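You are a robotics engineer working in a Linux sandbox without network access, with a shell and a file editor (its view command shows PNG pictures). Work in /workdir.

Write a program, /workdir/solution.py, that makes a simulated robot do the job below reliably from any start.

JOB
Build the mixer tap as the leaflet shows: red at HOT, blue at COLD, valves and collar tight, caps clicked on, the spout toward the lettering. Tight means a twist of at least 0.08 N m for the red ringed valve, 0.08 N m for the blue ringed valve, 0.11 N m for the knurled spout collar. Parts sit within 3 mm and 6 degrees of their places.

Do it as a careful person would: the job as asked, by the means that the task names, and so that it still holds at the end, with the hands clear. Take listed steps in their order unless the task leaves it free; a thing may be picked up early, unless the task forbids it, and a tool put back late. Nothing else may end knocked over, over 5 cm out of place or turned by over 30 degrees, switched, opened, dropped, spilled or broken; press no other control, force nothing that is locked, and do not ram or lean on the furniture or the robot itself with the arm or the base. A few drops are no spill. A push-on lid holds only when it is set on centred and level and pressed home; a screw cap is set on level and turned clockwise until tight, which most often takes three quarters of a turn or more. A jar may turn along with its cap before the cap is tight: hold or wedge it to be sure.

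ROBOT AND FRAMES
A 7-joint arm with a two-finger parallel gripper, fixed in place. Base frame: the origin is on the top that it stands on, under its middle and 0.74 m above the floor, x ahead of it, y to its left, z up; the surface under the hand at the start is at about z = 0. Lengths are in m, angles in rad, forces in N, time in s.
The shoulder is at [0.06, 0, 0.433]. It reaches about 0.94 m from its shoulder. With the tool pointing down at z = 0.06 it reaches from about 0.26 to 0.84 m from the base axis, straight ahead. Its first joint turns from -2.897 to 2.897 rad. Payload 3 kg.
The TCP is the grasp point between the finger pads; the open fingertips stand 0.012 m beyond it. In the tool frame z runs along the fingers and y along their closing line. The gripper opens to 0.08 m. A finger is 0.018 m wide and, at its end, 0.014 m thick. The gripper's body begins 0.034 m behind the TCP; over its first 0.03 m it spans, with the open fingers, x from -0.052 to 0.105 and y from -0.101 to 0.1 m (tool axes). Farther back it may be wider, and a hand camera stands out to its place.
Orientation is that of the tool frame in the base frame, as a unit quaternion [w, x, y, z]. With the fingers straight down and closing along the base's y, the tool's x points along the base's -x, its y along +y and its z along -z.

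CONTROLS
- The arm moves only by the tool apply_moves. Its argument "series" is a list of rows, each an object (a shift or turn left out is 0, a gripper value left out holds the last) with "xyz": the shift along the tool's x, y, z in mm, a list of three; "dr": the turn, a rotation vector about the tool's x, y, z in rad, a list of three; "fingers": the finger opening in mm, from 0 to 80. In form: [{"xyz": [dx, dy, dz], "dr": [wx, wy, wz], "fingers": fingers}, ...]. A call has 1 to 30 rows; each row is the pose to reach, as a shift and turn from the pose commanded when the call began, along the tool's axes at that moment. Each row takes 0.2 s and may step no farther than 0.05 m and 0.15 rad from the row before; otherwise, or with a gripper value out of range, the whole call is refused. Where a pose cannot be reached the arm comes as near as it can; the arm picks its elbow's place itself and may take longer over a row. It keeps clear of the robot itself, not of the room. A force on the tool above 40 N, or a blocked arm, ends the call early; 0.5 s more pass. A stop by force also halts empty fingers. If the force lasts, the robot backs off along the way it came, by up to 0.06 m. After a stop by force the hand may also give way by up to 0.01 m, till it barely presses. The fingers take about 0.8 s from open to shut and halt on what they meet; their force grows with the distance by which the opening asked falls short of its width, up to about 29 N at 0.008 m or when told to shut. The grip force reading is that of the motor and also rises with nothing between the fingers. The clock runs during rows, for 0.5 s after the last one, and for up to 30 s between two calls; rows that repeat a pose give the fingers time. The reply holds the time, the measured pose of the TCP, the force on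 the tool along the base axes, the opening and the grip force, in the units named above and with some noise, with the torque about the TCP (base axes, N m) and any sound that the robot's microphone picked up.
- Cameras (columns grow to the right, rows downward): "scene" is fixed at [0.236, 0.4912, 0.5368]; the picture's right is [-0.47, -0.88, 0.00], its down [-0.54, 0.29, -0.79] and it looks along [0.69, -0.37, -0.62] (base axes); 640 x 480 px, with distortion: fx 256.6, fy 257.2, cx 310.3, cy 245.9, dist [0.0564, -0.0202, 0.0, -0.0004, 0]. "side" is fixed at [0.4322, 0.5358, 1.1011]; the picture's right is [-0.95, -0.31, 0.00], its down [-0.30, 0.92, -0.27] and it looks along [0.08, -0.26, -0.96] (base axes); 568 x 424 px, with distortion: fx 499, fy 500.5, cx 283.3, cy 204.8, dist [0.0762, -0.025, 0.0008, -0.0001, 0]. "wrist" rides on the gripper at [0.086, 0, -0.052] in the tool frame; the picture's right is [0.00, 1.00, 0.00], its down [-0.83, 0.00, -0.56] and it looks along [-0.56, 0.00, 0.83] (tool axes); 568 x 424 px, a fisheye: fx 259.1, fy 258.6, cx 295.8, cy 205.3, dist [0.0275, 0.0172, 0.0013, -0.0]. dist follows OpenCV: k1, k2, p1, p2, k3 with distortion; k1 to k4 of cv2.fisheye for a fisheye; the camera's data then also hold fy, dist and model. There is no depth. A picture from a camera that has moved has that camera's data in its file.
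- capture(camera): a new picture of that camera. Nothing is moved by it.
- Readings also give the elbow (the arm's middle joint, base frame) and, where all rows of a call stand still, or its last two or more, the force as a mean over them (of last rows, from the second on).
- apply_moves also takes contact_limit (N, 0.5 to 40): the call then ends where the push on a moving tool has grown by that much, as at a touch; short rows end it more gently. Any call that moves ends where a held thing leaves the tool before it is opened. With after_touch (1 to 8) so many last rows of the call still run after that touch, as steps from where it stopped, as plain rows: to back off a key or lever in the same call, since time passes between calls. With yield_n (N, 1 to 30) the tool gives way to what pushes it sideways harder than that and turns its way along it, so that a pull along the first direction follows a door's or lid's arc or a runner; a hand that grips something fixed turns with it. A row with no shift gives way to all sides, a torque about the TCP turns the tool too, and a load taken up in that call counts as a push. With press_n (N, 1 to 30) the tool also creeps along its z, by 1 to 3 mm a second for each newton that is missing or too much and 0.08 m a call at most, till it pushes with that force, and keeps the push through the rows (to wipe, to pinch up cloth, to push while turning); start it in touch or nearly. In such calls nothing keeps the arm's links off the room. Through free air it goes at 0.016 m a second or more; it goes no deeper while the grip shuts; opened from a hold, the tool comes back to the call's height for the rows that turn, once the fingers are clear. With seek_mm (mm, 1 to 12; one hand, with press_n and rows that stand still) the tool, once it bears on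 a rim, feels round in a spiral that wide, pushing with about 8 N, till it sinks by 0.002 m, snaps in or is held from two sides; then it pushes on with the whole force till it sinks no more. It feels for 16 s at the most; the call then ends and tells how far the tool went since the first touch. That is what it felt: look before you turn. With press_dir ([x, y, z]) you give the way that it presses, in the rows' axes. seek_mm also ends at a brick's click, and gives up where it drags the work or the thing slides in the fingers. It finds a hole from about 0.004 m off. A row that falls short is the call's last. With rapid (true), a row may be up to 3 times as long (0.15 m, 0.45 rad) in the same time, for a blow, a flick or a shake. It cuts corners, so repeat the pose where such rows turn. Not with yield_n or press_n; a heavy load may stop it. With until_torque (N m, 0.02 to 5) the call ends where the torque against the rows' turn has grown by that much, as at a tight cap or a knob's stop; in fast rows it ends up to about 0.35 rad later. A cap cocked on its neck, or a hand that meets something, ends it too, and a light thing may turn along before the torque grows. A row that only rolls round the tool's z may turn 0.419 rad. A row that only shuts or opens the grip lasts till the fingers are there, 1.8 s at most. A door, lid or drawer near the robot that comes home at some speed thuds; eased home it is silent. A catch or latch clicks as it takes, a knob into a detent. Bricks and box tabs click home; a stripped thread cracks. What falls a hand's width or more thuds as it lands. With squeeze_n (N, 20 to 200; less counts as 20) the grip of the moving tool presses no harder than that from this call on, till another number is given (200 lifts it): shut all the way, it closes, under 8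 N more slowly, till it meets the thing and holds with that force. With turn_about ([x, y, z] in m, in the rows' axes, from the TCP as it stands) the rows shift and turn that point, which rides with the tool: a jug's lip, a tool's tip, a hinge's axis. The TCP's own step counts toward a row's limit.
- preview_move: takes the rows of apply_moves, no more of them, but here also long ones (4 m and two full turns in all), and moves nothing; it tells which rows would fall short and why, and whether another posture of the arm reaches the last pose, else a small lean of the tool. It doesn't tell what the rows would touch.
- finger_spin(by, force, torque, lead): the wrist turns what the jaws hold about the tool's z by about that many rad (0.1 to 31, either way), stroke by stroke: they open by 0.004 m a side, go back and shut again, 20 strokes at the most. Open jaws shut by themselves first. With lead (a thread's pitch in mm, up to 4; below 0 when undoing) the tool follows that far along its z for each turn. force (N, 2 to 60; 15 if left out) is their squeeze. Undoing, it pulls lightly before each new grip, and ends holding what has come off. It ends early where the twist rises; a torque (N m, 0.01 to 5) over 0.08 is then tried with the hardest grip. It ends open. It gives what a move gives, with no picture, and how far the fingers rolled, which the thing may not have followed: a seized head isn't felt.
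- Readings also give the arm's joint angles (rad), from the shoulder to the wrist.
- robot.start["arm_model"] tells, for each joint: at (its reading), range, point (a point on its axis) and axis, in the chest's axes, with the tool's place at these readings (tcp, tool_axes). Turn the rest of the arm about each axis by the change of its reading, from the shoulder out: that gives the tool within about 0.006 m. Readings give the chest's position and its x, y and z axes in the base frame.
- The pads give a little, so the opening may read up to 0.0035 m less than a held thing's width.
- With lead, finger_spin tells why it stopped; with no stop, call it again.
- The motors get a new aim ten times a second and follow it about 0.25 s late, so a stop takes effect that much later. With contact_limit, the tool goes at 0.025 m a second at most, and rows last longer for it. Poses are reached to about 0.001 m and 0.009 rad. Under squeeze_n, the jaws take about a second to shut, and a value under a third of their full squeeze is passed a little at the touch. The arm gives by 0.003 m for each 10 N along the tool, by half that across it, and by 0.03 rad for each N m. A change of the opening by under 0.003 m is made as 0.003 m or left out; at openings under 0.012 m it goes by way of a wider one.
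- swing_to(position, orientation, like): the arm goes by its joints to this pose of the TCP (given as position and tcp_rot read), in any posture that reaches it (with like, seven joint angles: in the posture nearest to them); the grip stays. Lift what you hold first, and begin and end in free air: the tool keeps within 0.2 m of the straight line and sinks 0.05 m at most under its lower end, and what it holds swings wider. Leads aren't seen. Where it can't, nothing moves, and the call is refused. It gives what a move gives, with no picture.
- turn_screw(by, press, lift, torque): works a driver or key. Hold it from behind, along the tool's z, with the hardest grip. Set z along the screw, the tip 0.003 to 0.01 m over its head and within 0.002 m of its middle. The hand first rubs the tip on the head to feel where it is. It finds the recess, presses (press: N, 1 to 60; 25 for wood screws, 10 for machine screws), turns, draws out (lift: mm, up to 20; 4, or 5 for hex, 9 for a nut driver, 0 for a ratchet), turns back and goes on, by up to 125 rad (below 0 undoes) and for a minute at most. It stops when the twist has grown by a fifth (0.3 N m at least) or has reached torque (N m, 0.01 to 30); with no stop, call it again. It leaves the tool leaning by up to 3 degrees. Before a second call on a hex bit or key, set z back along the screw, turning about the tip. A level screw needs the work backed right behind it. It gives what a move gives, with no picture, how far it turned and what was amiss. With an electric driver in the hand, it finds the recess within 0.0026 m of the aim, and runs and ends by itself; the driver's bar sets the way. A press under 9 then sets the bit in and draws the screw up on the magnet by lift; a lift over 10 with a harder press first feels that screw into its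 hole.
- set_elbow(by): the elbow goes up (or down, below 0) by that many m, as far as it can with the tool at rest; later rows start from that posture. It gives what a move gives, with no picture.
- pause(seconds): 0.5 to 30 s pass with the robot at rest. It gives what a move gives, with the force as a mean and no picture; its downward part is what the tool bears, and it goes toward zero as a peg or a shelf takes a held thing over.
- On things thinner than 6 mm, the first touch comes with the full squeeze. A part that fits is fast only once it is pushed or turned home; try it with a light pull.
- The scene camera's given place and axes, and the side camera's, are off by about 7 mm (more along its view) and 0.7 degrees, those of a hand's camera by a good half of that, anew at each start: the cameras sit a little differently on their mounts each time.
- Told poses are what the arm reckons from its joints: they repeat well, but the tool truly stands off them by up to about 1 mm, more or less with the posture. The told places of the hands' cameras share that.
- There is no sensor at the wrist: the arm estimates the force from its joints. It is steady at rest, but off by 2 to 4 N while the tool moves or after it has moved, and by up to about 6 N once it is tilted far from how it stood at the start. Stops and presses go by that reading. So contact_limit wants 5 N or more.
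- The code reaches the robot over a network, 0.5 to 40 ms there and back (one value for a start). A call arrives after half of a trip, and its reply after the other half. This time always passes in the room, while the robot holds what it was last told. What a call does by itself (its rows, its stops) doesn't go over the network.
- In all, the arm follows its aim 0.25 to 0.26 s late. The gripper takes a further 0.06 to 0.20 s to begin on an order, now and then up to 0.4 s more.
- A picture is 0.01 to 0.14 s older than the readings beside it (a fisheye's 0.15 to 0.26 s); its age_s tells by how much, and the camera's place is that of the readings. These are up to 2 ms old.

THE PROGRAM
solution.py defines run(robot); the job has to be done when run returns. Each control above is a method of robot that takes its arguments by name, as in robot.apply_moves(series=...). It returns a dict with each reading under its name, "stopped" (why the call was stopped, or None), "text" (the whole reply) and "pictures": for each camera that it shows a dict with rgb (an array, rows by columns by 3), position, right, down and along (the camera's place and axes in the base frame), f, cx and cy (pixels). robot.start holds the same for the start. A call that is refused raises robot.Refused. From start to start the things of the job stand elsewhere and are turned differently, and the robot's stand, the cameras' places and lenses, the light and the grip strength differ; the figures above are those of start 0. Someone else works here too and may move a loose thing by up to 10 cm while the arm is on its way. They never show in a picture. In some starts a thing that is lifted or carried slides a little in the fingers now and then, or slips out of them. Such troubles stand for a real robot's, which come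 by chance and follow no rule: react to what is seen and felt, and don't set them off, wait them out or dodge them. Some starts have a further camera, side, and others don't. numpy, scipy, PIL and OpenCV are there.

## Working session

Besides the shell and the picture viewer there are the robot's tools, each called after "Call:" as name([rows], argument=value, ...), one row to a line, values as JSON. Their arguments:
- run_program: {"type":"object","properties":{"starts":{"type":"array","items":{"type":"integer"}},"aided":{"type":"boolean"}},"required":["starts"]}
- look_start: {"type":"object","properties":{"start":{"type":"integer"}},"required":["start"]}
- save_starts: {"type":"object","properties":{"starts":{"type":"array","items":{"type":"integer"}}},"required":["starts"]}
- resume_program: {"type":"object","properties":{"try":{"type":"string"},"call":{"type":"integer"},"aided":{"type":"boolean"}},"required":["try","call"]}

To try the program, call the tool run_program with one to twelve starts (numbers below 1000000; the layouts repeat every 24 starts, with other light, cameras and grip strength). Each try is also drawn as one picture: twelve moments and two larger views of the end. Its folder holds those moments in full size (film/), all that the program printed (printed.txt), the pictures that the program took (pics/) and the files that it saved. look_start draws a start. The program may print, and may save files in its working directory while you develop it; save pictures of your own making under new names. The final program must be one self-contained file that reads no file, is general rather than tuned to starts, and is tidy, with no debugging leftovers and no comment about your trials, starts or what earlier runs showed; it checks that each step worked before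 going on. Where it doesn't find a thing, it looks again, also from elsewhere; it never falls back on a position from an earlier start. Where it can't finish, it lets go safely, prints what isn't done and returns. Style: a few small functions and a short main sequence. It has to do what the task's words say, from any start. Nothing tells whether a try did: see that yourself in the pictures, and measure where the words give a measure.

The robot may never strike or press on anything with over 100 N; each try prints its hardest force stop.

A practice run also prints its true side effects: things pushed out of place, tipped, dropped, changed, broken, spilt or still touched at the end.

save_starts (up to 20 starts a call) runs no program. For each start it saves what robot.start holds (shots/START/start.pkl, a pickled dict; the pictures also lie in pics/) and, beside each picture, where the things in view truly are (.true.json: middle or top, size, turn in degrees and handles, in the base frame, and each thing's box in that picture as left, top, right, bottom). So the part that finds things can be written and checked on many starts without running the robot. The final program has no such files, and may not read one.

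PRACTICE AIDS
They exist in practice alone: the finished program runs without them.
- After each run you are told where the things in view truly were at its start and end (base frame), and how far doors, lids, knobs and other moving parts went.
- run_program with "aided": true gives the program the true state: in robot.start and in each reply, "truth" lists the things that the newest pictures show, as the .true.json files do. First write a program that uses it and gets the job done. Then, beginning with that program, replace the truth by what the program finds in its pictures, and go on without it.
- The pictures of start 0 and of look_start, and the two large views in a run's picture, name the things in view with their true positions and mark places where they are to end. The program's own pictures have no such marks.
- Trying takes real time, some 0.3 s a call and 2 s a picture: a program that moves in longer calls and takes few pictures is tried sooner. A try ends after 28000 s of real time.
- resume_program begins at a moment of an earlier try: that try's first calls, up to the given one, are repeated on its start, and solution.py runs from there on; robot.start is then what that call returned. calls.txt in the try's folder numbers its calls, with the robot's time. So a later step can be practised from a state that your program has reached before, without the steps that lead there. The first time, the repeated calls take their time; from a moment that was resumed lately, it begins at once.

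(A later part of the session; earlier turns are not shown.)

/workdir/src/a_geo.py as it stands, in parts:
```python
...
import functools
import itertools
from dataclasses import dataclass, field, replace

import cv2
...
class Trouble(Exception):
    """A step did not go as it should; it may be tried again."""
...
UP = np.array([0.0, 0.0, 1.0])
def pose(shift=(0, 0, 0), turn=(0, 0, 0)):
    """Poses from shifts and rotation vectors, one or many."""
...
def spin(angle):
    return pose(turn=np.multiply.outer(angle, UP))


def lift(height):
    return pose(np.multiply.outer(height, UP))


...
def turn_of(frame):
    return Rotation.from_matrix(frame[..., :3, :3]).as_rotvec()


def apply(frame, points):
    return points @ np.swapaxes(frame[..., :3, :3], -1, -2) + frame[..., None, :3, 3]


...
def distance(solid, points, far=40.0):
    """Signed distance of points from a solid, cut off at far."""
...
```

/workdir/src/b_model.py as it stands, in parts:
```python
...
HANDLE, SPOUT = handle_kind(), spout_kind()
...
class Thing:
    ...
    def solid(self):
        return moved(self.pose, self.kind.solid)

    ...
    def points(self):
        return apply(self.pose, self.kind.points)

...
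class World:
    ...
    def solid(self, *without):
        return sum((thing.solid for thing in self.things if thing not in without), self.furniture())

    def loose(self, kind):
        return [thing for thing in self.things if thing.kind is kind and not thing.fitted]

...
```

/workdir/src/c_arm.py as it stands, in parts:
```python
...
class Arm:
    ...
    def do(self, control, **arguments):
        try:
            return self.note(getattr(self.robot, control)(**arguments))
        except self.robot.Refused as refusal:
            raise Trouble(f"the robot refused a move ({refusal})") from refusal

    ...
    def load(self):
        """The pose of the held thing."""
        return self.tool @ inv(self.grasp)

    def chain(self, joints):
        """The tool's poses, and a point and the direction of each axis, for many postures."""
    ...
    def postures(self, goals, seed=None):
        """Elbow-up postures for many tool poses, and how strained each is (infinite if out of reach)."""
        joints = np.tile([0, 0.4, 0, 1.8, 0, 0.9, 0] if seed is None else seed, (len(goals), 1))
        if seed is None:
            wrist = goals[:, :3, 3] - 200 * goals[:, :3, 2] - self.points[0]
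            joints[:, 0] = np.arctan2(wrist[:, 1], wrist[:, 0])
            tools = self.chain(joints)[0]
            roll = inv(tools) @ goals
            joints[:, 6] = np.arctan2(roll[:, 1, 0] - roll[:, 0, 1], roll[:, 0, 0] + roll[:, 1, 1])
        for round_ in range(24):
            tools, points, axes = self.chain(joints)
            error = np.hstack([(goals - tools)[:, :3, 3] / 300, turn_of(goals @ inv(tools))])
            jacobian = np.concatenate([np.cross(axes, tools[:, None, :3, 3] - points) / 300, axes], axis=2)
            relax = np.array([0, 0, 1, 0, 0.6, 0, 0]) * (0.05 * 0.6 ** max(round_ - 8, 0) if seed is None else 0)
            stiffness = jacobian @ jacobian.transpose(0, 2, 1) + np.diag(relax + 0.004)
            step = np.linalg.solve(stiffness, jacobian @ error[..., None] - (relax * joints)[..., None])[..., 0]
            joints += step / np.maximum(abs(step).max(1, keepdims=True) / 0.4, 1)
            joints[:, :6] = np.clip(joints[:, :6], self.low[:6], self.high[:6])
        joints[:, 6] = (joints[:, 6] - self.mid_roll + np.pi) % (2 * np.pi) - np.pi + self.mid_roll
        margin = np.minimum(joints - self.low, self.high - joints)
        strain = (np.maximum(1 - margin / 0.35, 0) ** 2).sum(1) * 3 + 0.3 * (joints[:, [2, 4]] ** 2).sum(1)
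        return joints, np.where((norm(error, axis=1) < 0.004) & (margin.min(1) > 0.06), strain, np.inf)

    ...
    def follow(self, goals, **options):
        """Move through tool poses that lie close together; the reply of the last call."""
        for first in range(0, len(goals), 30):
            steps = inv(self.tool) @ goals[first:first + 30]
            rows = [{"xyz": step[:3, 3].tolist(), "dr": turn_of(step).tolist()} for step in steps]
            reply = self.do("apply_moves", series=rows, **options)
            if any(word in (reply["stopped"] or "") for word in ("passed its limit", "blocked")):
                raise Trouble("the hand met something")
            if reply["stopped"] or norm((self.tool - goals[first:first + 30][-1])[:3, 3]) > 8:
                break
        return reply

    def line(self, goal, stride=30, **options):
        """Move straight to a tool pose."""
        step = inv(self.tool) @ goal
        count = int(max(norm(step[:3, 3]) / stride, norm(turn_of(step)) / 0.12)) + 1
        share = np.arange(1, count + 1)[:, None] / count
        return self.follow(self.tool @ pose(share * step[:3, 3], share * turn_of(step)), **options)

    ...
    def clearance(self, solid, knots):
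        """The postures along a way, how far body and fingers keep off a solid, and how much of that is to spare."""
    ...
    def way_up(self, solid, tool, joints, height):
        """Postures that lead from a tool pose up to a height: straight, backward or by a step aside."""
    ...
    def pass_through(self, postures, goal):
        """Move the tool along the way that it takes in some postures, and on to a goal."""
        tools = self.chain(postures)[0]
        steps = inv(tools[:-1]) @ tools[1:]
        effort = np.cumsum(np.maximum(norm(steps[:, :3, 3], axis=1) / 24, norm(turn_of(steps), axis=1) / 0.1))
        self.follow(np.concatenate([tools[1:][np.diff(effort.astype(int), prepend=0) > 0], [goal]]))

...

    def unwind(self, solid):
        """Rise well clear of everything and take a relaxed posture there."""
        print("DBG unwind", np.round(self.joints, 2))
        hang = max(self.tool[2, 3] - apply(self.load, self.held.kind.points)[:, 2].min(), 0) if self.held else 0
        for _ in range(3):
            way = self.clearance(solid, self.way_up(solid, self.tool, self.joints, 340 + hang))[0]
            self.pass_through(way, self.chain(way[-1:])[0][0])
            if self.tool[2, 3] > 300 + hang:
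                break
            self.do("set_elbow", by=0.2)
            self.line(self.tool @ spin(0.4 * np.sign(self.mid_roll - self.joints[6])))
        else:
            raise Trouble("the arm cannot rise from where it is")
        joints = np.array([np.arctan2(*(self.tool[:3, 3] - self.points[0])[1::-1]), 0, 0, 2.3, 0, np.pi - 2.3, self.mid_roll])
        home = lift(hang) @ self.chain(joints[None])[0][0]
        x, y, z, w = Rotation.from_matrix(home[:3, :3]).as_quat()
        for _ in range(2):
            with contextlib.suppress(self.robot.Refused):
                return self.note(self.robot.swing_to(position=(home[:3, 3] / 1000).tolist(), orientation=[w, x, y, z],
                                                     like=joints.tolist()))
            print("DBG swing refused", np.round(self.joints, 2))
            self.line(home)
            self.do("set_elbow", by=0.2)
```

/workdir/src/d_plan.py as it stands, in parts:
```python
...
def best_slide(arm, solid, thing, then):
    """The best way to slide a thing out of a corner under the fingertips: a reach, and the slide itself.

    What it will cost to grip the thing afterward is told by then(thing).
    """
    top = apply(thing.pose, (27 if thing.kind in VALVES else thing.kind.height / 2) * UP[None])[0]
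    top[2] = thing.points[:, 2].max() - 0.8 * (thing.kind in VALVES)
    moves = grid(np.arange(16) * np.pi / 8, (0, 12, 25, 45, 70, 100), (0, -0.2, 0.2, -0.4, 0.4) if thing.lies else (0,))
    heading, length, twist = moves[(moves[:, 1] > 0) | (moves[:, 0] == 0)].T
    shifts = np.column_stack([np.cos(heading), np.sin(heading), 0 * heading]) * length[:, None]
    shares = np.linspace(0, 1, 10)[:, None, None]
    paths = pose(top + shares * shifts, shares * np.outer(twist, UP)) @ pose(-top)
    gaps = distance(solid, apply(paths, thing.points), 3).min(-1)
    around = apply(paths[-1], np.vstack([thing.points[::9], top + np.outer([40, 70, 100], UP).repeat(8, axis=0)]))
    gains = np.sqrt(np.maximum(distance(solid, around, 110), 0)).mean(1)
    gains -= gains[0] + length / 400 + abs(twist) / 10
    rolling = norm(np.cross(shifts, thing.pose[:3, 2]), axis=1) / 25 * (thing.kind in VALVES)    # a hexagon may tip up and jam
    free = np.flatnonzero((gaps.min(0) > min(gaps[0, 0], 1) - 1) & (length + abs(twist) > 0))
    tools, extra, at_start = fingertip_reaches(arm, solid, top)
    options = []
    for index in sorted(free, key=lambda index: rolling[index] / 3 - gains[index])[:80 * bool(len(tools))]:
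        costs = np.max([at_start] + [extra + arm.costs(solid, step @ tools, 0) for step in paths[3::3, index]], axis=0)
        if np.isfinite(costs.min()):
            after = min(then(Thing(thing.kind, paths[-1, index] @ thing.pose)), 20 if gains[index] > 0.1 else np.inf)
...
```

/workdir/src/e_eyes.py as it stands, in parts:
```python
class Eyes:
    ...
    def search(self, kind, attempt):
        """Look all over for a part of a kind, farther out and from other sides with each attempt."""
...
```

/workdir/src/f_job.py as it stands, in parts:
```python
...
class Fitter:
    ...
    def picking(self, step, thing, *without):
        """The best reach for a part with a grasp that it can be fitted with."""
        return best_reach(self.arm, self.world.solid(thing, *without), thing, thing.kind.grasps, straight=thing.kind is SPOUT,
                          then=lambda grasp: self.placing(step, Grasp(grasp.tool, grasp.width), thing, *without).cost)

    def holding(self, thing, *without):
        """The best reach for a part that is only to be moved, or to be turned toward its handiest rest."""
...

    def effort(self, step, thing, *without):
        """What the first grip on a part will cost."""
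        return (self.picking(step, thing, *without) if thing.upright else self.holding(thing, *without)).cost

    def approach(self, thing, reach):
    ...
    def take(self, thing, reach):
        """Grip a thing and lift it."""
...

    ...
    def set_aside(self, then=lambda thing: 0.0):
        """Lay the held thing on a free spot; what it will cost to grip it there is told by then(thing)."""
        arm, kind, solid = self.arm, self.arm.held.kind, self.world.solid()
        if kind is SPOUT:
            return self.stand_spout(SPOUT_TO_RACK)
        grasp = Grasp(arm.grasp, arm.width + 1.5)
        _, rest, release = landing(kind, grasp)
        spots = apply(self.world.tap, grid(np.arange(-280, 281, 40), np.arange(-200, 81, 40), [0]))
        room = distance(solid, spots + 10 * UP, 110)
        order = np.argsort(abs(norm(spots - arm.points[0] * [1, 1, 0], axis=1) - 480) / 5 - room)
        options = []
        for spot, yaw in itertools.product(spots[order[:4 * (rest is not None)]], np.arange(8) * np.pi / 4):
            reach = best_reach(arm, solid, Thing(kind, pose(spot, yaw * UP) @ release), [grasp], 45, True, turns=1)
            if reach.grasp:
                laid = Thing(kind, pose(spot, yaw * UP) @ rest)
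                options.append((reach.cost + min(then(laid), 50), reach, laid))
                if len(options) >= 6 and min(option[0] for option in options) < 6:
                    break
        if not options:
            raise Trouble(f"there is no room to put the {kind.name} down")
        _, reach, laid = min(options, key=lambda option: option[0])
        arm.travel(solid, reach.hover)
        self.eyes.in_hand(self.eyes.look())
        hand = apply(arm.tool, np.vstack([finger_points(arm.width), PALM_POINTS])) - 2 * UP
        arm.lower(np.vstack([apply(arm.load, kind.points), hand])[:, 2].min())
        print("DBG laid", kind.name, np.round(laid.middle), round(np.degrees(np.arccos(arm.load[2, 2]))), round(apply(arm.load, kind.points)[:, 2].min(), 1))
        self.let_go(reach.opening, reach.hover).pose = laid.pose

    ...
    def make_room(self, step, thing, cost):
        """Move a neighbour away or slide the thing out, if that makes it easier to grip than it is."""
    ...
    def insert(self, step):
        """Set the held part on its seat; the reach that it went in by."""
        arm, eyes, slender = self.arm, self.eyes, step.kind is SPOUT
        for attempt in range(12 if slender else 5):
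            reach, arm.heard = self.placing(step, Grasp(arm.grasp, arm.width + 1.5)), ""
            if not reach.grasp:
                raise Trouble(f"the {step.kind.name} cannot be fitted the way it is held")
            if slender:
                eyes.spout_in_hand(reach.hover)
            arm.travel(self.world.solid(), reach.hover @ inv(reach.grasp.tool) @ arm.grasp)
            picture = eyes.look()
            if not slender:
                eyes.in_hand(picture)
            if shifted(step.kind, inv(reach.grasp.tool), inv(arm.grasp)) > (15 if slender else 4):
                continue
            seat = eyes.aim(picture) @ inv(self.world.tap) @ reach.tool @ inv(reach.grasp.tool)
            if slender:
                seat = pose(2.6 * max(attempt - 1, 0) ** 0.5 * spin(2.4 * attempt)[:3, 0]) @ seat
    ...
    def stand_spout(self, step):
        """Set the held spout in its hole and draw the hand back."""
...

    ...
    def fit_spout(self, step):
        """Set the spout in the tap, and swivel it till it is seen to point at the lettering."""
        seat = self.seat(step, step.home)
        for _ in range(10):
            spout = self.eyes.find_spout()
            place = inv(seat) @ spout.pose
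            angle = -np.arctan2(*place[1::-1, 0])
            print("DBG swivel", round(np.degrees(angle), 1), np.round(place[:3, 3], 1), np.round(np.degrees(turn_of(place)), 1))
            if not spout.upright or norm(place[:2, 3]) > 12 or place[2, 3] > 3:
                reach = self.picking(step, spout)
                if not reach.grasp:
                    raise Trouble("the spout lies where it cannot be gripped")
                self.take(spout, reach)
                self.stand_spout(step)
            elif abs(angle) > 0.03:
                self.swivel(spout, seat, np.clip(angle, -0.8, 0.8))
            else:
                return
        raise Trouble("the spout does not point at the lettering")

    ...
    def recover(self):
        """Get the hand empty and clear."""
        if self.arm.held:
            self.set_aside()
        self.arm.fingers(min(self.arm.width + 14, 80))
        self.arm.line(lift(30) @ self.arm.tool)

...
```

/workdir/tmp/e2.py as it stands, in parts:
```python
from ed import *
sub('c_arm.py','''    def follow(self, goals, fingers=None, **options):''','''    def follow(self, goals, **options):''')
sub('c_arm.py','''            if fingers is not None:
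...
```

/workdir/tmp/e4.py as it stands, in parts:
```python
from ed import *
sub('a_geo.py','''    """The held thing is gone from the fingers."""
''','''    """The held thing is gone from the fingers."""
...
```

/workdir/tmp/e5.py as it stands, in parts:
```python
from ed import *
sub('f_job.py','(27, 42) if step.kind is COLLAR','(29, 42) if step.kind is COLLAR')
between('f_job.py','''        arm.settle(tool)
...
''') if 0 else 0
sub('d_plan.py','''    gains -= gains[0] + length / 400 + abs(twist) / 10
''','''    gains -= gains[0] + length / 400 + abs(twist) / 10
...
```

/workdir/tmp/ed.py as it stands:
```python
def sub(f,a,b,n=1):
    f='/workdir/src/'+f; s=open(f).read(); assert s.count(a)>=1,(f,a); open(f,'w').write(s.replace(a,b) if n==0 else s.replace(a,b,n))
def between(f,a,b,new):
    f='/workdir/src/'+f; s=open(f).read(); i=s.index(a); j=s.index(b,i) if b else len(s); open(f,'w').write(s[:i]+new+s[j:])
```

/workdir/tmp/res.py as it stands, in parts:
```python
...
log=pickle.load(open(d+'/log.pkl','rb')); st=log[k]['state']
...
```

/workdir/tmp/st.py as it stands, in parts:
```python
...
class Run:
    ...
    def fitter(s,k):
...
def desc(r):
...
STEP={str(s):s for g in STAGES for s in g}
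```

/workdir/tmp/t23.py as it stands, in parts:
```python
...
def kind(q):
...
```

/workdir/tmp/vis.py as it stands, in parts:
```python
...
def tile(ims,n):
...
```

```bash
cd /workdir/tmp; tail -30 ../runs/051_start141/log.txt | cut -c1-220; echo ......; grep -n "Trying\|unwind\|short\|refused" ../runs/051_start132/log.txt | cut -c1-200 | head -30; cat cj.py; cat pt.py
```

```text
[89]DBG found red cap 0.78 [758. 200.   8.] 0
DBG plan 0.1 inf
[90]DBG refit red cap 0.8 [0.4 0.2 0. ]
DBG grip red cap 20.1 21 cost 0.1 tilt 0 [ 0.2  1.3  0.2  1.2 -0.2  0.7 -1.4]
[91]DBG hand 0.65 [-0.1 -0.5 -1. ] [-0.1 -0.   0. ]
[92]DBG hand 0.66 [-0.1 -0.   0.7] [-0.  -0.1 -0. ]
DBG aim [0.1 0.  0.3]
DBG foot [-0.2  0.  -0.6] tilt 0 [ 0.2  0.8  0.3  1.8 -0.3  0.6 -1.7]
[93]DBG hand 0.66 [ 0.4 -0.1 -0.2] [-0.   0.2  0. ]
DBG heard snap 116.9
[94]DBG aim [0.2 0.3 0.4]
DBG height 0.5 0.74
DBG == bush 815.0
[95]DBG found bush 0.8 [786. 255.  20.] 0
DBG plan 0.3 inf
[96]DBG refit bush 0.76 [-0.4  0.1  0. ]
DBG grip bush 23.8 25 cost 0.3 tilt 0 [ 0.2  1.4  0.3  0.9 -0.4  0.9 -2.4]
[97]DBG hand 0.68 [ 0.1 -0.1 -0. ] [0.1 0.2 0. ]
[98]DBG hand 0.66 [ 0.5 -0.3  0.2] [ 0.2  0.3 -0. ]
DBG aim [ 0.3 -0.2  0.2]
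DBG event apply_moves call 478 842.1 None stopped in row 12: the force on the tool passed its limit at 40 N (the readings are from a [579. 198.  93.]
Trying again: the hand met something
Trying again: there is no free way for the hand
Trying again: there is no free way for the hand
Trying again: there is no free way for the hand
Trying again: there is no free way for the hand
Trying again: there is no free way for the hand
Trying again: there is no free way for the hand
Stopped: there is no free way for the hand. Not done: bush, collar, spout
DBG end [('shroud', 0, 92.0, 74), ('handle', 0, 47.0, 98), ('shroud', 0, 30.0, 74), ('handle', 0, -44.0, 98), ('bush', 0, 110.0, 50), ('spout', 1, -45.0, 4), ('valve', 0, 4.0, 54), ('cap', 0, 138.0, 117), ('valve', 0, -9
......
56:DBG travel short 0 [ 142.07 -148.71  116.88] [ 2.85  0.5  -1.82  2.95  1.2   0.57 -0.86]
57:DBG unwind [ 2.85  0.5  -1.82  2.95  1.2   0.57 -0.86]
60:DBG unwind [ 2.86  0.5  -1.82  2.95  1.21  0.57 -0.46]
61:Trying again: the arm cannot rise from where it is
63:DBG unwind [ 2.86  0.5  -1.82  2.95  1.2   0.57 -0.85]
64:DBG unwind [ 2.86  0.5  -1.82  2.95  1.21  0.56 -0.46]
67:DBG unwind [ 2.86  0.5  -1.82  2.95  1.2   0.56 -0.85]
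68:Trying again: the arm cannot rise from where it is
70:DBG unwind [ 2.85  0.5  -1.82  2.95  1.21  0.57 -0.46]
71:DBG unwind [ 2.86  0.5  -1.82  2.95  1.2   0.57 -0.85]
74:DBG unwind [ 2.86  0.5  -1.82  2.95  1.2   0.57 -0.46]
75:Trying again: the arm cannot rise from where it is
77:DBG unwind [ 2.85  0.51 -1.82  2.95  1.2   0.57 -0.86]
78:DBG unwind [ 2.85  0.5  -1.82  2.95  1.2   0.58 -0.46]
79:DBG unwind [ 2.85  0.49 -1.82  2.95  1.2   0.56 -0.87]
80:DBG unwind [ 2.85  0.49 -1.82  2.95  1.2   0.57 -0.45]
81:DBG unwind [ 2.86  0.5  -1.83  2.95  1.19  0.57 -0.85]
82:DBG unwind [ 2.86  0.5  -1.82  2.95  1.2   0.57 -0.46]
83:DBG unwind [ 2.86  0.5  -1.82  2.95  1.19  0.56 -0.85]
84:DBG unwind [ 2.86  0.5  -1.82  2.95  1.2   0.56 -0.45]
85:DBG unwind [ 2.86  0.49 -1.83  2.95  1.19  0.56 -0.85]
86:DBG unwind [ 2.86  0.5  -1.83  2.95  1.19  0.57 -0.45]
87:DBG unwind [ 2.86  0.5  -1.83  2.95  1.19  0.57 -0.85]
88:DBG unwind [ 2.85  0.5  -1.83  2.95  1.19  0.58 -0.46]
89:DBG unwind [ 2.86  0.5  -1.83  2.95  1.19  0.56 -0.85]
90:DBG unwind [ 2.86  0.5  -1.83  2.95  1.19  0.58 -0.46]
91:DBG unwind [ 2.86  0.5  -1.83  2.95  1.19  0.57 -0.86]
92:DBG unwind [ 2.86  0.5  -1.83  2.95  1.19  0.57 -0.45]
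93:DBG unwind [ 2.86  0.5  -1.83  2.95  1.18  0.57 -0.86]
94:DBG unwind [ 2.86  0.5  -1.83  2.95  1.19  0.56 -0.46]
import sys,pickle,glob,numpy as np
d=sorted(glob.glob(f'/workdir/runs/*{sys.argv[1]}'))[-1]; a,b=int(sys.argv[2]),int(sys.argv[3])
for c in pickle.load(open(d+'/calls.pkl','rb')):
    if a<=c[0]<=b and c[1]!='pause': print(c[0],c[1][:6],{k[:5]:v for k,v in c[2].items() if k in('contact_limit','press_n','by')} or '',c[3],c[4],np.round(c[5]).astype(int),round(c[6]*1000,1),(c[7] or '')[8:50],np.round(c[9],1),c[10].replace('follow<','').replace('do<',''))
from vt import *
LAY=pickle.load(open('/workdir/tmp/layouts.pkl','rb')); KIND={k.name:k for k in NAMES.values()}
def setup(s,valves=None):
    arm=Arm(types.SimpleNamespace(start=pickle.load(open(f'/workdir/shots/{s}/start.pkl','rb'))))
    w=World(); w.tap,w.leaflet,T=LAY[s]
    if w.leaflet is None: w.leaflet=w.tap@pose((-71,244,0))
    w.things=[Thing(KIND[n],p) for n,p in T if valves is None or 'valve' not in n]
    if valves is not None: w.things+=[Thing(KIND[n],w.tap@inv(LAY[valves][0])@p) for n,p in LAY[valves][2] if 'valve' in n]
    for t in w.things:
        if t.kind in VALVES and abs(t.pose[2,2])<.1: t.pose[2,3]=10.5
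    return arm,w
def desc(r):
    return 'inf' if not r.grasp else f"{r.cost:.1f}(w{r.grasp.width:.0f} o{r.opening:.0f} t{np.degrees(np.arccos(-r.tool[2,2])):.0f})"
if __name__=='__main__':
  for s in map(int,sys.argv[1:]):
    arm,w=setup(s); out=[]; t0=time.time(); V=[w.loose(k)[0] for k in VALVES]
    for t in V:
        out.append(f"{t.kind.name[0]}: {desc(best_reach(arm,w.solid(t),t,t.kind.grasps))} {desc(best_reach(arm,w.solid(t),t,t.kind.holds))} alone {desc(best_reach(arm,w.solid(*V),t,t.kind.holds))}")
    for t in w.things:
        if t not in V:
            r=best_reach(arm,w.solid(t,*V),t,t.kind.grasps)
            if r.cost>4: out.append(f"{t.kind.name} {desc(r)}")
    print(s,round(time.time()-t0),' | '.join(out))
```

```bash
cd /workdir/tmp; python3 cj.py 051_start141 470 484; echo; python3 cj.py 051_start132 1 400 | grep -n "" | awk 'NR>60 && NR<115' | cut -c1-200; sed -n 40,57p ../runs/051_start132/log.txt | cut -c1-200
```

```text
470 apply_  1 [785.6 254.3  48.7] [-1  0 -1] 23.8  [ 0.2  1.4  0.3  0.9 -0.4  0.9 -2.4] line<take
471 apply_  2 [784.8 256.1 102.9] [-1  0  0] 23.8  [ 0.1  1.2  0.3  1.  -0.4  1.  -2.4] line<take
474 apply_  18 [580.  198.9 143.9] [-1  0  0] 23.8  [-0.1  0.6  0.5  2.1 -0.6  0.5 -2.7] pass_through<travel
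477 apply_ {'conta': 12} 1 [579.7 198.4 126.8] [-1 -1  1] 23.8  [-0.1  0.6  0.4  2.1 -0.6  0.5 -2.6] line<settle
478 apply_ {'conta': 6} 12 [579.4 198.1  93.1] [-1 -1  0] 23.8 in row 12: the force on the tool passed it [-0.1  0.7  0.4  2.1 -0.6  0.4 -2.6] line<lower

61:115 apply_  17 [514.8 -27.9  71.4] [2 0 0] 40.2  [-0.9  0.8  0.6  2.4 -0.1  0.3 -1.9] pass_through<travel
62:118 apply_ {'conta': 12} 1 [514.1 -27.1  72.3] [ 4 -1  1] 40.2  [-0.9  0.8  0.6  2.4 -0.   0.3 -1.9] line<settle
63:119 apply_ {'conta': 9} 2 [514.5 -26.1  16.7] [ 2 -1  1] 40.2  [-0.8  0.9  0.5  2.3 -0.1  0.2 -1.9] line<grip
64:120 apply_  2 [514.4 -26.   16.7] [ 2 -1  1] 23.0  [-0.8  0.9  0.5  2.3 -0.1  0.2 -1.9] fingers<grip<take
65:121 apply_  1 [514.3 -26.2  21.7] [ 2  0 -1] 23.0  [-0.8  0.9  0.5  2.3 -0.1  0.2 -1.9] line<take
66:122 apply_  2 [514.1 -26.6  77.1] [1 1 1] 23.0  [-0.9  0.7  0.6  2.4 -0.   0.3 -1.9] line<take
67:125 apply_  30 [261.4 175.4 211.7] [1 0 0] 23.0  [ 0.1  0.4  0.8  2.4 -0.5  1.6  0.1] pass_through<travel
68:126 apply_  4 [261.1 173.7 126.4] [-1 -1  1] 23.0  [ 0.2  0.7  0.6  2.3 -0.7  1.5  0.2] pass_through<travel
69:127 set_el {'by': np.float64(0.027716051295191276)} 0 [261.  173.8 126.4] [-2 -1  2] 23.0  [ 0.6  0.6  0.3  2.4 -0.5  1.4  0.1] raise_elbow<travel<insert
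70:130 apply_ {'conta': 12} 1 [260.8 174.2 108.5] [ 0 -1  2] 23.0  [ 0.6  0.7  0.3  2.3 -0.5  1.4  0.1] line<settle
71:131 apply_ {'conta': 12} 1 [262.1 175.2 108.2] [0 0 1] 23.0  [ 0.6  0.7  0.3  2.3 -0.5  1.4  0.1] line<settle
72:132 apply_ {'conta': 12} 1 [260.4 174.4 108. ] [0 0 1] 23.0  [ 0.6  0.7  0.3  2.3 -0.5  1.3  0.1] line<settle
73:133 apply_ {'conta': 12} 1 [261.8 175.  109.1] [-1 -1  1] 23.0  [ 0.6  0.7  0.3  2.3 -0.5  1.4  0.1] line<settle
74:134 apply_ {'conta': 12} 1 [261.8 174.  107.7] [ 0 -1  1] 23.0  [ 0.6  0.7  0.3  2.3 -0.5  1.4  0.1] line<settle
75:135 apply_ {'conta': 12} 1 [262.1 174.9 108.6] [1 0 1] 23.0  [ 0.6  0.7  0.3  2.3 -0.5  1.4  0.1] line<settle
76:136 apply_ {'conta': 12} 1 [260.5 174.1 108.2] [0 0 0] 23.0  [ 0.6  0.7  0.3  2.3 -0.5  1.3  0.1] line<settle
77:137 apply_ {'conta': 12} 1 [261.7 175.5 107.8] [0 0 0] 23.0  [ 0.6  0.7  0.3  2.3 -0.5  1.4  0.1] line<settle
78:138 apply_ {'conta': 6} 7 [261.1 175.4  90.2] [ 0 -1  2] 23.0 in row 7: the force on the tool changed by [ 0.6  0.7  0.3  2.3 -0.6  1.3  0.1] line<lower
79:141 apply_  2 [261.1 175.4  90.2] [ 0 -1  2] 40.2  [ 0.6  0.7  0.3  2.3 -0.6  1.3  0.1] fingers<let_go<put_on
80:142 apply_  2 [260.8 173.4 145.7] [-1  0  2] 40.2  [ 0.5  0.5  0.4  2.4 -0.5  1.4  0.1] line<let_go
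81:143 apply_  2 [260.7 173.9 146.2] [-2  0  2] 37.1  [ 0.5  0.5  0.4  2.4 -0.5  1.4  0.1] fingers<travel<tighten
82:144 apply_  19 [259.7 168.7 136.5] [3 0 0] 37.1  [ 0.9  0.2 -0.4  3.  -0.7 -0.1 -0.3] pass_through<travel
83:147 apply_ {'conta': 9} 2 [259.7 169.1  95.7] [ 0 -1  0] 37.1  [ 1.   0.4 -0.5  3.  -0.7 -0.3 -0.3] line<tighten
84:148 apply_ {'conta': 12} 1 [260.  170.6  95.7] [ 1  0 -1] 37.1  [ 1.   0.4 -0.5  3.  -0.7 -0.3 -0.3] line<settle
85:149 apply_ {'conta': 12} 1 [259.8 169.3  96. ] [ 0  0 -2] 37.1  [ 1.   0.4 -0.5  3.  -0.8 -0.3 -0.3] line<settle
86:150 apply_ {'conta': 12} 1 [259.3 170.5  95.7] [2 0 0] 37.1  [ 1.   0.4 -0.5  3.  -0.7 -0.3 -0.3] line<settle
87:151 apply_ {'conta': 12} 1 [259.3 169.6  96.7] [ 2 -1  0] 37.1  [ 1.   0.4 -0.5  3.  -0.7 -0.3 -0.3] line<settle
88:152 finger {'by': 11} 0 [259.5 170.   94.8] [0 0 0] 35.5  [ 0.6  0.4  0.2  3.   0.3 -0.3  0.5] tighten<fit<build
89:153 apply_  6 [259.7 170.   94.6] [2 0 0] 35.5  [ 0.7  0.4  0.1  3.   0.1 -0.3  0. ] line<ease_wrist
90:154 apply_  8 [259.  169.9  92.4] [1 0 0] 35.5  [ 0.8  0.4 -0.2  3.  -0.2 -0.3 -0.7] line<tighten
91:155 apply_ {'conta': 12} 1 [260.  169.2  92.2] [ 1  0 -1] 35.5  [ 0.8  0.4 -0.2  3.  -0.2 -0.3 -0.7] line<settle
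92:156 apply_ {'conta': 12} 1 [258.8 169.4  92.3] [ 2 -1  0] 35.5  [ 0.8  0.4 -0.2  3.  -0.2 -0.3 -0.7] line<settle
93:157 apply_ {'conta': 12} 1 [260.1 170.3  92.3] [1 0 0] 35.5  [ 0.8  0.4 -0.2  3.  -0.2 -0.3 -0.7] line<settle
94:158 apply_ {'conta': 12} 1 [260.1 169.6  93. ] [ 0 -1  1] 35.5  [ 0.8  0.4 -0.2  3.  -0.2 -0.3 -0.7] line<settle
95:159 apply_ {'conta': 12} 1 [259.1 170.   91.8] [ 1 -1  1] 35.5  [ 0.8  0.4 -0.2  3.  -0.2 -0.3 -0.7] line<settle
96:160 apply_ {'conta': 12} 1 [259.1 168.8  93. ] [0 0 0] 35.5  [ 0.8  0.4 -0.2  3.  -0.2 -0.3 -0.7] line<settle
97:161 apply_ {'conta': 12} 1 [260.1 169.7  92.8] [1 0 1] 35.5  [ 0.8  0.4 -0.2  3.  -0.2 -0.3 -0.7] line<settle
98:162 apply_ {'conta': 12} 1 [260.1 170.1  91.8] [1 0 0] 35.5  [ 0.8  0.4 -0.2  3.  -0.2 -0.3 -0.7] line<settle
99:163 finger {'by': 11} 0 [258.9 169.7  90.2] [1 0 1] 36.7 t at the wrist rose to the torque asked fo [ 0.7  0.4  0.1  3.   0.1 -0.3 -0.1] tighten<fit<build
100:164 apply_  2 [259.4 169.7 136.2] [2 0 2] 36.7  [ 0.6  0.2  0.3  3.   0.8 -0.1 -0.6] line<tighten
101:168 apply_  24 [283.8 213.6 215.3] [ 2  0 -1] 36.7  [ 2.9  0.5 -1.8  2.9  1.2  0.6 -0.9] pass_through<travel
102:169 apply_  6 [284.1 213.3 215.5] [2 0 0] 36.7  [ 2.9  0.5 -1.8  2.9  1.2  0.6 -0.9] pass_through<unwind
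103:170 set_el {'by': 0.2} 0 [284.1 213.3 215.5] [2 0 0] 36.7  [ 2.9  0.5 -1.8  2.9  1.2  0.6 -0.9] unwind<travel<view_from
104:171 apply_  4 [284.1 213.1 215.2] [1 0 1] 36.7  [ 2.8  0.5 -1.8  2.9  1.2  0.6 -0.5] line<unwind
105:172 apply_  6 [284.  213.3 216.2] [ 1 -1  1] 36.7  [ 2.9  0.5 -1.8  2.9  1.2  0.6 -0.5] pass_through<unwind
106:173 set_el {'by': 0.2} 0 [284.1 213.3 216.3] [ 1 -1  1] 36.7  [ 2.9  0.5 -1.8  2.9  1.2  0.6 -0.5] unwind<travel<view_from
107:174 apply_  4 [284.2 213.3 216.1] [ 2 -1  0] 36.7  [ 2.9  0.5 -1.8  2.9  1.2  0.6 -0.9] line<unwind
108:175 apply_  6 [284.3 213.3 216.2] [ 2 -1  0] 36.7  [ 2.9  0.5 -1.8  2.9  1.2  0.6 -0.9] pass_through<unwind
109:176 set_el {'by': 0.2} 0 [284.3 213.3 216.2] [ 2 -1  0] 36.7  [ 2.9  0.5 -1.8  2.9  1.2  0.6 -0.9] unwind<travel<view_from
110:177 apply_  4 [284.3 213.3 216. ] [ 2 -1  2] 36.7  [ 2.9  0.5 -1.8  2.9  1.2  0.6 -0.5] line<unwind
111:178 apply_  6 [284.2 213.2 216. ] [ 2 -1  2] 36.7  [ 2.9  0.5 -1.8  2.9  1.2  0.6 -0.5] pass_through<unwind
112:179 set_el {'by': 0.2} 0 [284.2 213.2 216. ] [ 2 -1  2] 36.7  [ 2.9  0.5 -1.8  2.9  1.2  0.6 -0.5] unwind<travel<approach
113:180 apply_  4 [284.1 213.2 215.9] [2 0 0] 36.7  [ 2.9  0.5 -1.8  2.9  1.2  0.6 -0.9] line<unwind
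114:181 apply_  6 [284.  213.2 215.9] [2 0 0] 36.7  [ 2.9  0.5 -1.8  2.9  1.2  0.6 -0.9] pass_through<unwind
[25]DBG found red valve 0.58 [514. -24.  11.] 0
DBG plan 2.3 0.2
[26]DBG refit red valve 0.69 [-0.1  1.3  0. ]
DBG grip red valve 23.0 24 cost 2.3 tilt 25 [-0.8  0.9  0.5  2.3 -0.1  0.2 -1.9]
[27]DBG hand 0.68 [ 0.8 -0.7 -0.1] [0.1 0.7 0.2]
DBG elbow 152 83
[28]DBG hand 0.68 [-0.1 -0.2  0.6] [0.1 0.6 0.3]
DBG aim [0.8 0.3 0.1]
DBG foot [ 0.6  0.5 -0. ] tilt 64 [ 0.6  0.7  0.3  2.3 -0.6  1.3  0.1]
[29]DBG hand 0.67 [0.3 0.1 0.7] [0.  0.9 0. ]
[30]DBG aim [-0.2  0.8 -0.6]
DBG spin 150.0 10.996 5 None 58.3 [ 0.6  0.4  0.2  3.   0.3 -0.3  0.5]
DBG spin 150.0 8.029 5 the twist at the wrist rose to the torque asked for 53.7 [ 0.7  0.4  0.1  3.   0.1 -0.3 -0.1]
[31]DBG aim [0.2 0.3 0.2]
DBG height -0.5 0.67
DBG == shroud at HOT 388.5
DBG travel short 0 [ 142.07 -148.71  116.88] [ 2.85  0.5  -1.82  2.95  1.2   0.57 -0.86]
DBG unwind [ 2.85  0.5  -1.82  2.95  1.2   0.57 -0.86]
```

```bash
cd /workdir/tmp; cp -r ../src ../src_bak_053
cat > e1.py <<'E'
from ed import *
sub('c_arm.py','''            joints[:, :6] = np.clip(joints[:, :6], self.low[:6], self.high[:6])
''','''            joints[:, :6] = np.clip(joints[:, :6], self.low[:6] + inset, self.high[:6] - inset)
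''')
sub('c_arm.py','''        joints = np.tile([0, 0.4, 0, 1.8, 0, 0.9, 0] if seed is None else seed, (len(goals), 1))
''','''        joints = np.tile([0, 0.4, 0, 1.8, 0, 0.9, 0] if seed is None else seed, (len(goals), 1))
        inset = 0 if seed is None else 0.1
''')
sub('c_arm.py','''        """Elbow-up postures for many tool poses, and how strained each is (infinite if out of reach)."""
''','''        """Elbow-up postures for many tool poses, and how strained each is (infinite if out of reach).

        With a seed they lie near that, and rather miss the poses than come near the joints' ends.
        """
''')
sub('c_arm.py','''            if any(word in (reply["stopped"] or "") for word in ("passed its limit", "blocked")):
''','''            if reply["stopped"] and "contact_limit" not in options and re.search("passed its limit|blocked", reply["stopped"]):
''')
sub('a_geo.py','import itertools\n','import itertools\nimport re\n')
E
python3 e1.py; grep -h "DBG event" ../runs/0[45]*/log.txt | sed 's/.*DBG event//' | awk '{$3="";$4=""; print}' | cut -c1-90 | sed 's/row [0-9]*/row N/' | sort | uniq -c | sort -rn | head -20; tail -25 ../runs/051_start130/log.txt | cut -c1-200
```

```text
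     26 apply_moves call   None stopped in row N: it sank and bears again, or is held from two sid
     17 apply_moves call   None stopped in row N: the held thing left the tool; the commanded pose
     15 apply_moves call   None stopped in row N: the force on the tool passed its limit at 40 N (
      4 apply_moves call   thud stopped in row N: the held thing left the tool; the commanded pose
      3 apply_moves call   None stopped in row N: the force on the tool passed its limit at 40 N 
      2 apply_moves call   thud stopped in row N: the held thing left the tool; the commanded pos
      1 pause call   thud, thud, thud, thud [316. 410. 326.]
      1 pause call   thud, thud, thud [479. 285. 322.]
      1 pause call   thud, thud [363. 445. 305.]
      1 apply_moves call   thud, thud [448. 246. 312.]
      1 apply_moves call   thud [784. 156. 217.]
      1 apply_moves call   thud [600. -7. 196.]
      1 apply_moves call   thud [600. -6. 256.]
      1 apply_moves call   thud [485. 332. 194.]
      1 apply_moves call   thud [482. 114. 234.]
      1 apply_moves call   thud [479. 286. 322.]
      1 apply_moves call   thud [ 511. -111. 105.]
      1 apply_moves call   thud [ 350. -111. 129.]
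      1 apply_moves call   None stopped in row N: the held thing left the tool; the commanded pos
      1 apply_moves call   None stopped in row N: the force on the tool passed its limit at 56 N (
DBG == spout 1274.3
[134][135]DBG spout 0.57 [np.float64(0.59), np.float64(0.52)] [914. -39.  12.] [0.1 0.3 0. ]
DBG swivel -69.9 [263.8 229.9 -51. ] [-78.5 -54.8  53.9]
Trying again: the spout lies where it cannot be gripped
DBG == spout 1290.2
[136][137]DBG spout 0.57 [np.float64(0.59), np.float64(0.52)] [914. -38.  12.] [-0.5  0.3  0. ]
DBG swivel -70.2 [263.8 229.8 -51. ] [-78.4 -55.   54.1]
Trying again: the spout lies where it cannot be gripped
DBG == spout 1305.8
[138][139]DBG spout 0.57 [np.float64(0.59), np.float64(0.52)] [914. -38.  12.] [ 0.5 -0.1  0. ]
DBG swivel -70.1 [263.9 230.3 -51. ] [-78.4 -55.   54.1]
Trying again: the spout lies where it cannot be gripped
DBG == spout 1321.5
[140][141]DBG spout 0.57 [np.float64(0.59), np.float64(0.52)] [914. -39.  12.] [ 0.3 -0.1  0. ]
DBG swivel -70.1 [264.  230.5 -51. ] [-78.4 -55.   54. ]
Trying again: the spout lies where it cannot be gripped
DBG == spout 1337.4
[142][143]DBG spout 0.57 [np.float64(0.59), np.float64(0.53)] [914. -38.  12.] [-0.8  0.1 -0. ]
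DBG swivel -70.2 [263.9 229.9 -51. ] [-78.4 -55.1  54.1]
Trying again: the spout lies where it cannot be gripped
DBG == spout 1353.0
[144][145]DBG spout 0.57 [np.float64(0.59), np.float64(0.53)] [914. -38.  12.] [0.3 0.  0. ]
DBG swivel -70.1 [263.8 230.1 -51. ] [-78.4 -55.   54.1]
Stopped: the spout lies where it cannot be gripped. Not done: spout
DBG end [('shroud', 0, 129.0, 74), ('handle', 0, -91.0, 98), ('shroud', 0, 122.0, 74), ('handle', 0, 178.0, 98), ('bush', 0, 178.0, 50), ('spout', 91, -105.0, -3), ('valve', 0, -16.0, 54), ('cap', 0, 
```

```bash
cd /workdir/tmp
cat > e1.py <<'E'
from ed import *
sub('c_arm.py','''            if reply["stopped"] and "contact_limit" not in options and re.search("passed its limit|blocked", reply["stopped"]):
''','''            if "contact_limit" not in options and any(word in (reply["stopped"] or "") for word in ("passed its limit", "blocked")):
''')
sub('a_geo.py','import re\n','')
sub('f_job.py','''        if self.arm.held:
            self.set_aside()
''','''        if self.arm.held:
            self.arm.line(lift(55) @ self.arm.tool)
            self.set_aside()
''')
sub('f_job.py','''        return (self.picking(step, thing, *without) if thing.upright else self.holding(thing, *without)).cost
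''','''        direct = thing.upright or thing.kind is SPOUT
        return (self.picking(step, thing, *without) if direct else self.holding(thing, *without)).cost
''')
sub('d_plan.py','''    top[2] = thing.points[:, 2].max() - 0.8 * (thing.kind in VALVES)
''','''    top[2] = thing.points[norm((thing.points - top)[:, :2], axis=1) < 25, 2].max() - 0.8 * (thing.kind in VALVES)
''')
E
python3 e1.py
cat > t40.py <<'E'
from st import *
import time
R=Run('051_start130'); F=R.fitter(135); step=STEP['spout']
sp=F.world.loose(SPOUT)[0]; print(np.round(sp.pose,2), np.round(F.world.tap[:3,3]))
t=time.time(); print(desc(F.picking(step,sp)), time.time()-t)
t=time.time(); reach,move=best_slide(F.arm,F.world.solid(sp),sp,lambda s:F.effort(step,s,sp)); print(reach.cost,time.time()-t)
if move is not None: print(np.round(reach.tool,2), np.round((move@reach.tool-reach.tool)[:3,3]), turn_of(move), desc(F.picking(step,Thing(SPOUT,move@sp.pose),sp)))
E
python3 t40.py
```

```text
[[ 9.4000e-01 -1.0000e-02  3.5000e-01  8.2899e+02]
 [-3.5000e-01 -2.0000e-02  9.4000e-01 -1.4316e+02]
 [-0.0000e+00 -1.0000e+00 -2.0000e-02  1.4000e+01]
 [ 0.0000e+00  0.0000e+00  0.0000e+00  1.0000e+00]] [601. 121.   0.]
inf 0.018457889556884766
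inf 10.42756199836731
[[-0.0000e+00 -9.4000e-01  3.4000e-01  8.7352e+02]
 [-1.0000e+00  0.0000e+00 -0.0000e+00 -4.9200e+01]
 [ 0.0000e+00 -3.4000e-01 -9.4000e-01  3.9140e+01]
 [ 0.0000e+00  0.0000e+00  0.0000e+00  1.0000e+00]] [-0. -2.  0.] [ 0.   0.  -0.2] inf
```

```bash
cd /workdir/tmp
cat > t40.py <<'E'
from st import *
import time
R=Run('051_start130'); F=R.fitter(135); step=STEP['spout']
sp=F.world.loose(SPOUT)[0]
for yaw in range(0,360,45):
  out=[]
  for d in (0,40,80,120,160):
    p=pose((-d,0,0))@pose(sp.middle*[1,1,0],np.radians(yaw)*UP)@pose(-sp.middle*[1,1,0])@sp.pose
    t=Thing(SPOUT,p); 
    out.append(desc(F.picking(step,t,sp)) if distance(F.world.solid(sp),t.points).min()>0 else 'x')
  print(yaw,out)
E
python3 t40.py
```

```text
0 ['inf', '13.5(w22 o38 t1)', '10.5(w22 o38 t1)', '10.4(w22 o38 t25)', '10.4(w22 o38 t25)']
45 ['inf', '11.0(w22 o38 t13)', '9.9(w22 o38 t25)', '9.9(w22 o38 t25)', '9.9(w22 o38 t25)']
90 ['13.8(w22 o38 t35)', '10.0(w22 o38 t25)', '10.0(w22 o38 t25)', '10.0(w22 o38 t25)', '10.0(w22 o38 t25)']
135 ['inf', 'inf', 'inf', 'inf', 'inf']
180 ['inf', 'inf', 'inf', '10.3(w22 o38 t25)', '10.0(w22 o38 t25)']
225 ['inf', 'inf', 'inf', '13.0(w22 o38 t1)', 'x']
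270 ['inf', 'inf', 'x', 'x', 'x']
315 ['inf', 'inf', '10.5(w22 o38 t1)', '10.5(w22 o38 t1)', '13.9(w22 o38 t1)']
```

```bash
cd /workdir/tmp
cat > e1.py <<'E'
from ed import *
sub('d_plan.py','''    gains -= gains[0] + length / 400''','''    gains -= np.maximum(norm((top + shifts - arm.points[0])[:, :2], axis=1) - 680, 0) / 40
    gains -= gains[0] + length / 400''')
sub('d_plan.py','''slide a thing out of a corner under the fingertips''','''slide a thing nearer or out of a corner under the fingertips''')
sub('f_job.py','''                if not reach.grasp:
                    raise Trouble("the spout lies where it cannot be gripped")
                self.take(spout, reach)
                self.stand_spout(step)
''','''                if reach.grasp:
                    self.take(spout, reach)
                    self.stand_spout(step)
                elif spout.upright or not self.make_room(step, spout, np.inf):
                    raise Trouble("the spout lies where it cannot be gripped")
''')
sub('f_job.py','''        for _ in range(10):
            spout = self''','''        for _ in range(14):
            spout = self''')
between('c_arm.py','''    def unwind(self, solid):''','''        x, y, z, w = Rotation''','''    def unwind(self, solid):
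        """Rise well clear of everything and take a relaxed posture there."""
        print("DBG unwind", np.round(self.joints, 2))
        hang = max(self.tool[2, 3] - apply(self.load, self.held.kind.points)[:, 2].min(), 0) if self.held else 0
        joints = np.array([np.arctan2(*(self.tool[:3, 3] - self.points[0])[1::-1]), 0, 0, 2.3, 0, np.pi - 2.3, self.mid_roll])
        for attempt in range(4):
            way = self.clearance(solid, self.way_up(solid, self.tool, self.joints, 340 + hang))[0]
            self.pass_through(way, self.chain(way[-1:])[0][0])
            height = self.tool[2, 3] - hang
            if height > 300 or attempt and height > 190 and self.clearance(solid, [self.joints, joints])[2] >= 0:
                break
            self.do("set_elbow", by=0.2)
            self.line(self.tool @ spin(0.4 * np.sign(self.mid_roll - self.joints[6])))
        else:
            raise Trouble("the arm cannot rise from where it is")
        home = lift(hang) @ self.chain(joints[None])[0][0]
''')
E
python3 e1.py
cat > t40.py <<'E'
from st import *
import time
R=Run('051_start130'); F=R.fitter(135); step=STEP['spout']
sp=F.world.loose(SPOUT)[0]
t=time.time(); reach,move=best_slide(F.arm,F.world.solid(sp),sp,lambda s:F.effort(step,s,sp)); print(reach.cost,time.time()-t)
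if move is not None: print(np.round(reach.tool,2), np.round((move@reach.tool-reach.tool)[:3,3]), turn_of(move), desc(F.picking(step,Thing(SPOUT,move@sp.pose),sp)))
E
python3 t40.py; python3 res.py 051_start130 135; python3 - <<'E'
import pickle
for k,l in enumerate(pickle.load(open('/workdir/runs/051_start132/log.pkl','rb'))[28:36],28): print(k,l['call'],l['tag'])
E
```

```text
11.062982534014386 9.400866746902466
[[-2.6000e-01 -9.1000e-01  3.3000e-01  8.7321e+02]
 [-9.7000e-01  2.4000e-01 -9.0000e-02 -5.1540e+01]
 [ 0.0000e+00 -3.4000e-01 -9.4000e-01  3.9140e+01]
 [ 0.0000e+00  0.0000e+00  0.0000e+00  1.0000e+00]] [-92. -38.   0.] [0. 0. 0.] 9.8(w22 o38 t25)
051_start130 call 665 ['look', 'look_at', 'find_spout', 'fit_spout', 'fit']
28 129 ['look', 'insert', 'put_on', 'fit', 'build']
29 140 ['look', 'insert', 'put_on', 'fit', 'build']
30 146 ['look', 'tighten', 'fit', 'build', 'run']
31 166 ['look', 'height_of', 'fit', 'build', 'run']
```

Call:
resume_program(try="051_start130", call=665, aided=true)

```text
start 130: the program ran to its end; ended at 1445 s after 85 calls; force stops 0; side effects: none; picture: runs/054_start130/film.png
truly, at the start (base frame, m): valve shroud middle [0.241, 0.072, 0.012], turned 129.0 degrees; cross handle middle [0.359, 0.125, 0.009], turned -63.0 degrees; valve shroud middle [0.833, 0.002, 0.012], turned 47.0 degrees; cross handle middle [0.646, -0.019, 0.009], turned -143.0 degrees; spout bush middle [0.503, -0.015, 0.02], turned 148.0 degrees; swan neck spout middle [0.816, 0.255, 0.106], turned 90.0 degrees; red ringed valve middle [0.615, 0.307, 0.011], turned 55.0 degrees; red handle cap middle [0.29, 0.213, 0.007], turned 149.0 degrees; blue ringed valve middle [0.63, 0.255, 0.051], turned 0.0 degrees; blue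 handle cap middle [0.851, 0.147, 0.007], turned -161.0 degrees; knurled spout collar middle [0.857, 0.2, 0.014], turned -7.0 degrees
truly, at the end (base frame, m): valve shroud middle [0.511, 0.12, 0.086], turned 129.0 degrees; cross handle middle [0.51, 0.12, 0.107], turned -91.0 degrees; valve shroud middle [0.69, 0.12, 0.086], turned 122.0 degrees; cross handle middle [0.69, 0.12, 0.107], turned 178.0 degrees; spout bush middle [0.6, 0.12, 0.07], turned -149.0 degrees; swan neck spout middle [0.6, 0.059, 0.162], turned 0.0 degrees; red ringed valve middle [0.51, 0.12, 0.089], turned -16.0 degrees; red handle cap middle [0.51, 0.12, 0.123], turned 148.0 degrees; blue ringed valve middle [0.69, 0.12, 0.089], turned -15.0 degrees; blue handle cap middle [0.69, 0.12, 0.123], turned 154.0 degrees; knurled spout collar middle [0.6, 0.12, 0.082], turned -86.0 degrees
 | cpu 17
```

```bash
cd /workdir/tmp; cut -c1-200 ../runs/054_start130/log.txt; python3 res.py 051_start132 31 "go(1)"
```

```text
[0]DBG == spout 1289.5
[1][2]DBG spout 0.57 [np.float64(0.59), np.float64(0.52)] [914. -39.  12.] [0.3 0.2 0. ]
DBG swivel -69.8 [263.8 229.9 -51. ] [-78.5 -54.8  53.8]
DBG slide plan 11.1
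[3]DBG refit spout 0.53 [0.5 0.4 0. ]
DBG slid [-91.6 -37.8  -0.7] [-92.4 -38.3   0. ]
[4][5]DBG spout 0.55 [np.float64(0.57), np.float64(0.53)] [822. -77.  12.] [-0.6 -0.4  0. ]
DBG swivel -69.5 [301.8 136.9 -51. ] [-78.6 -54.5  53.6]
[6]DBG refit spout 0.62 [-1.   0.4  0. ]
DBG grip spout 20.8 22 cost 9.7 tilt 25 [ 0.   1.4 -0.1  0.9 -0.4  1.1 -1. ]
[7]DBG hand 0.61 [ 0.4 -1.3  0.9] [ 0.  -0.1 -0.4]
DBG elbow 331 33
[8]DBG aim [-0.3  0.5  0.9]
DBG foot [-0.6  0.6 -0.4] tilt 66 [ 0.8  0.5 -0.4  2.3 -2.   0.8 -3.4]
[9][10]DBG spout 0.56 [np.float64(0.53), np.float64(0.52)] [572.  78. 188.] [-4.1  1.6 -1. ]
DBG swivel 32.8 [-1.6  0.3 -0.6] [  1.3   4.3 -32.8]
[11]DBG refit spout 0.54 [-0.3  0.   0.5]
DBG grip spout 20.7 22 cost 0.3 tilt 4 [ 0.7  0.2 -0.6  2.4  0.3  0.6 -1.1]
[12][13]DBG spout 0.57 [np.float64(0.53), np.float64(0.52)] [600.  68. 189.] [ 0.9 -1.4  0.6]
DBG swivel -0.2 [-1.5 -0.4  0.8] [0.2 5.  0.2]
DBG end [('shroud', 0, 129.0, 74), ('handle', 0, -91.0, 98), ('shroud', 0, 122.0, 74), ('handle', 0, 178.0, 98), ('bush', 1, -149.0, 50), ('spout', 5, 0.0, 56), ('valve', 0, -16.0, 54), ('cap', 0, 148
051_start132 call 166 ['look', 'height_of', 'fit', 'build', 'run']
```

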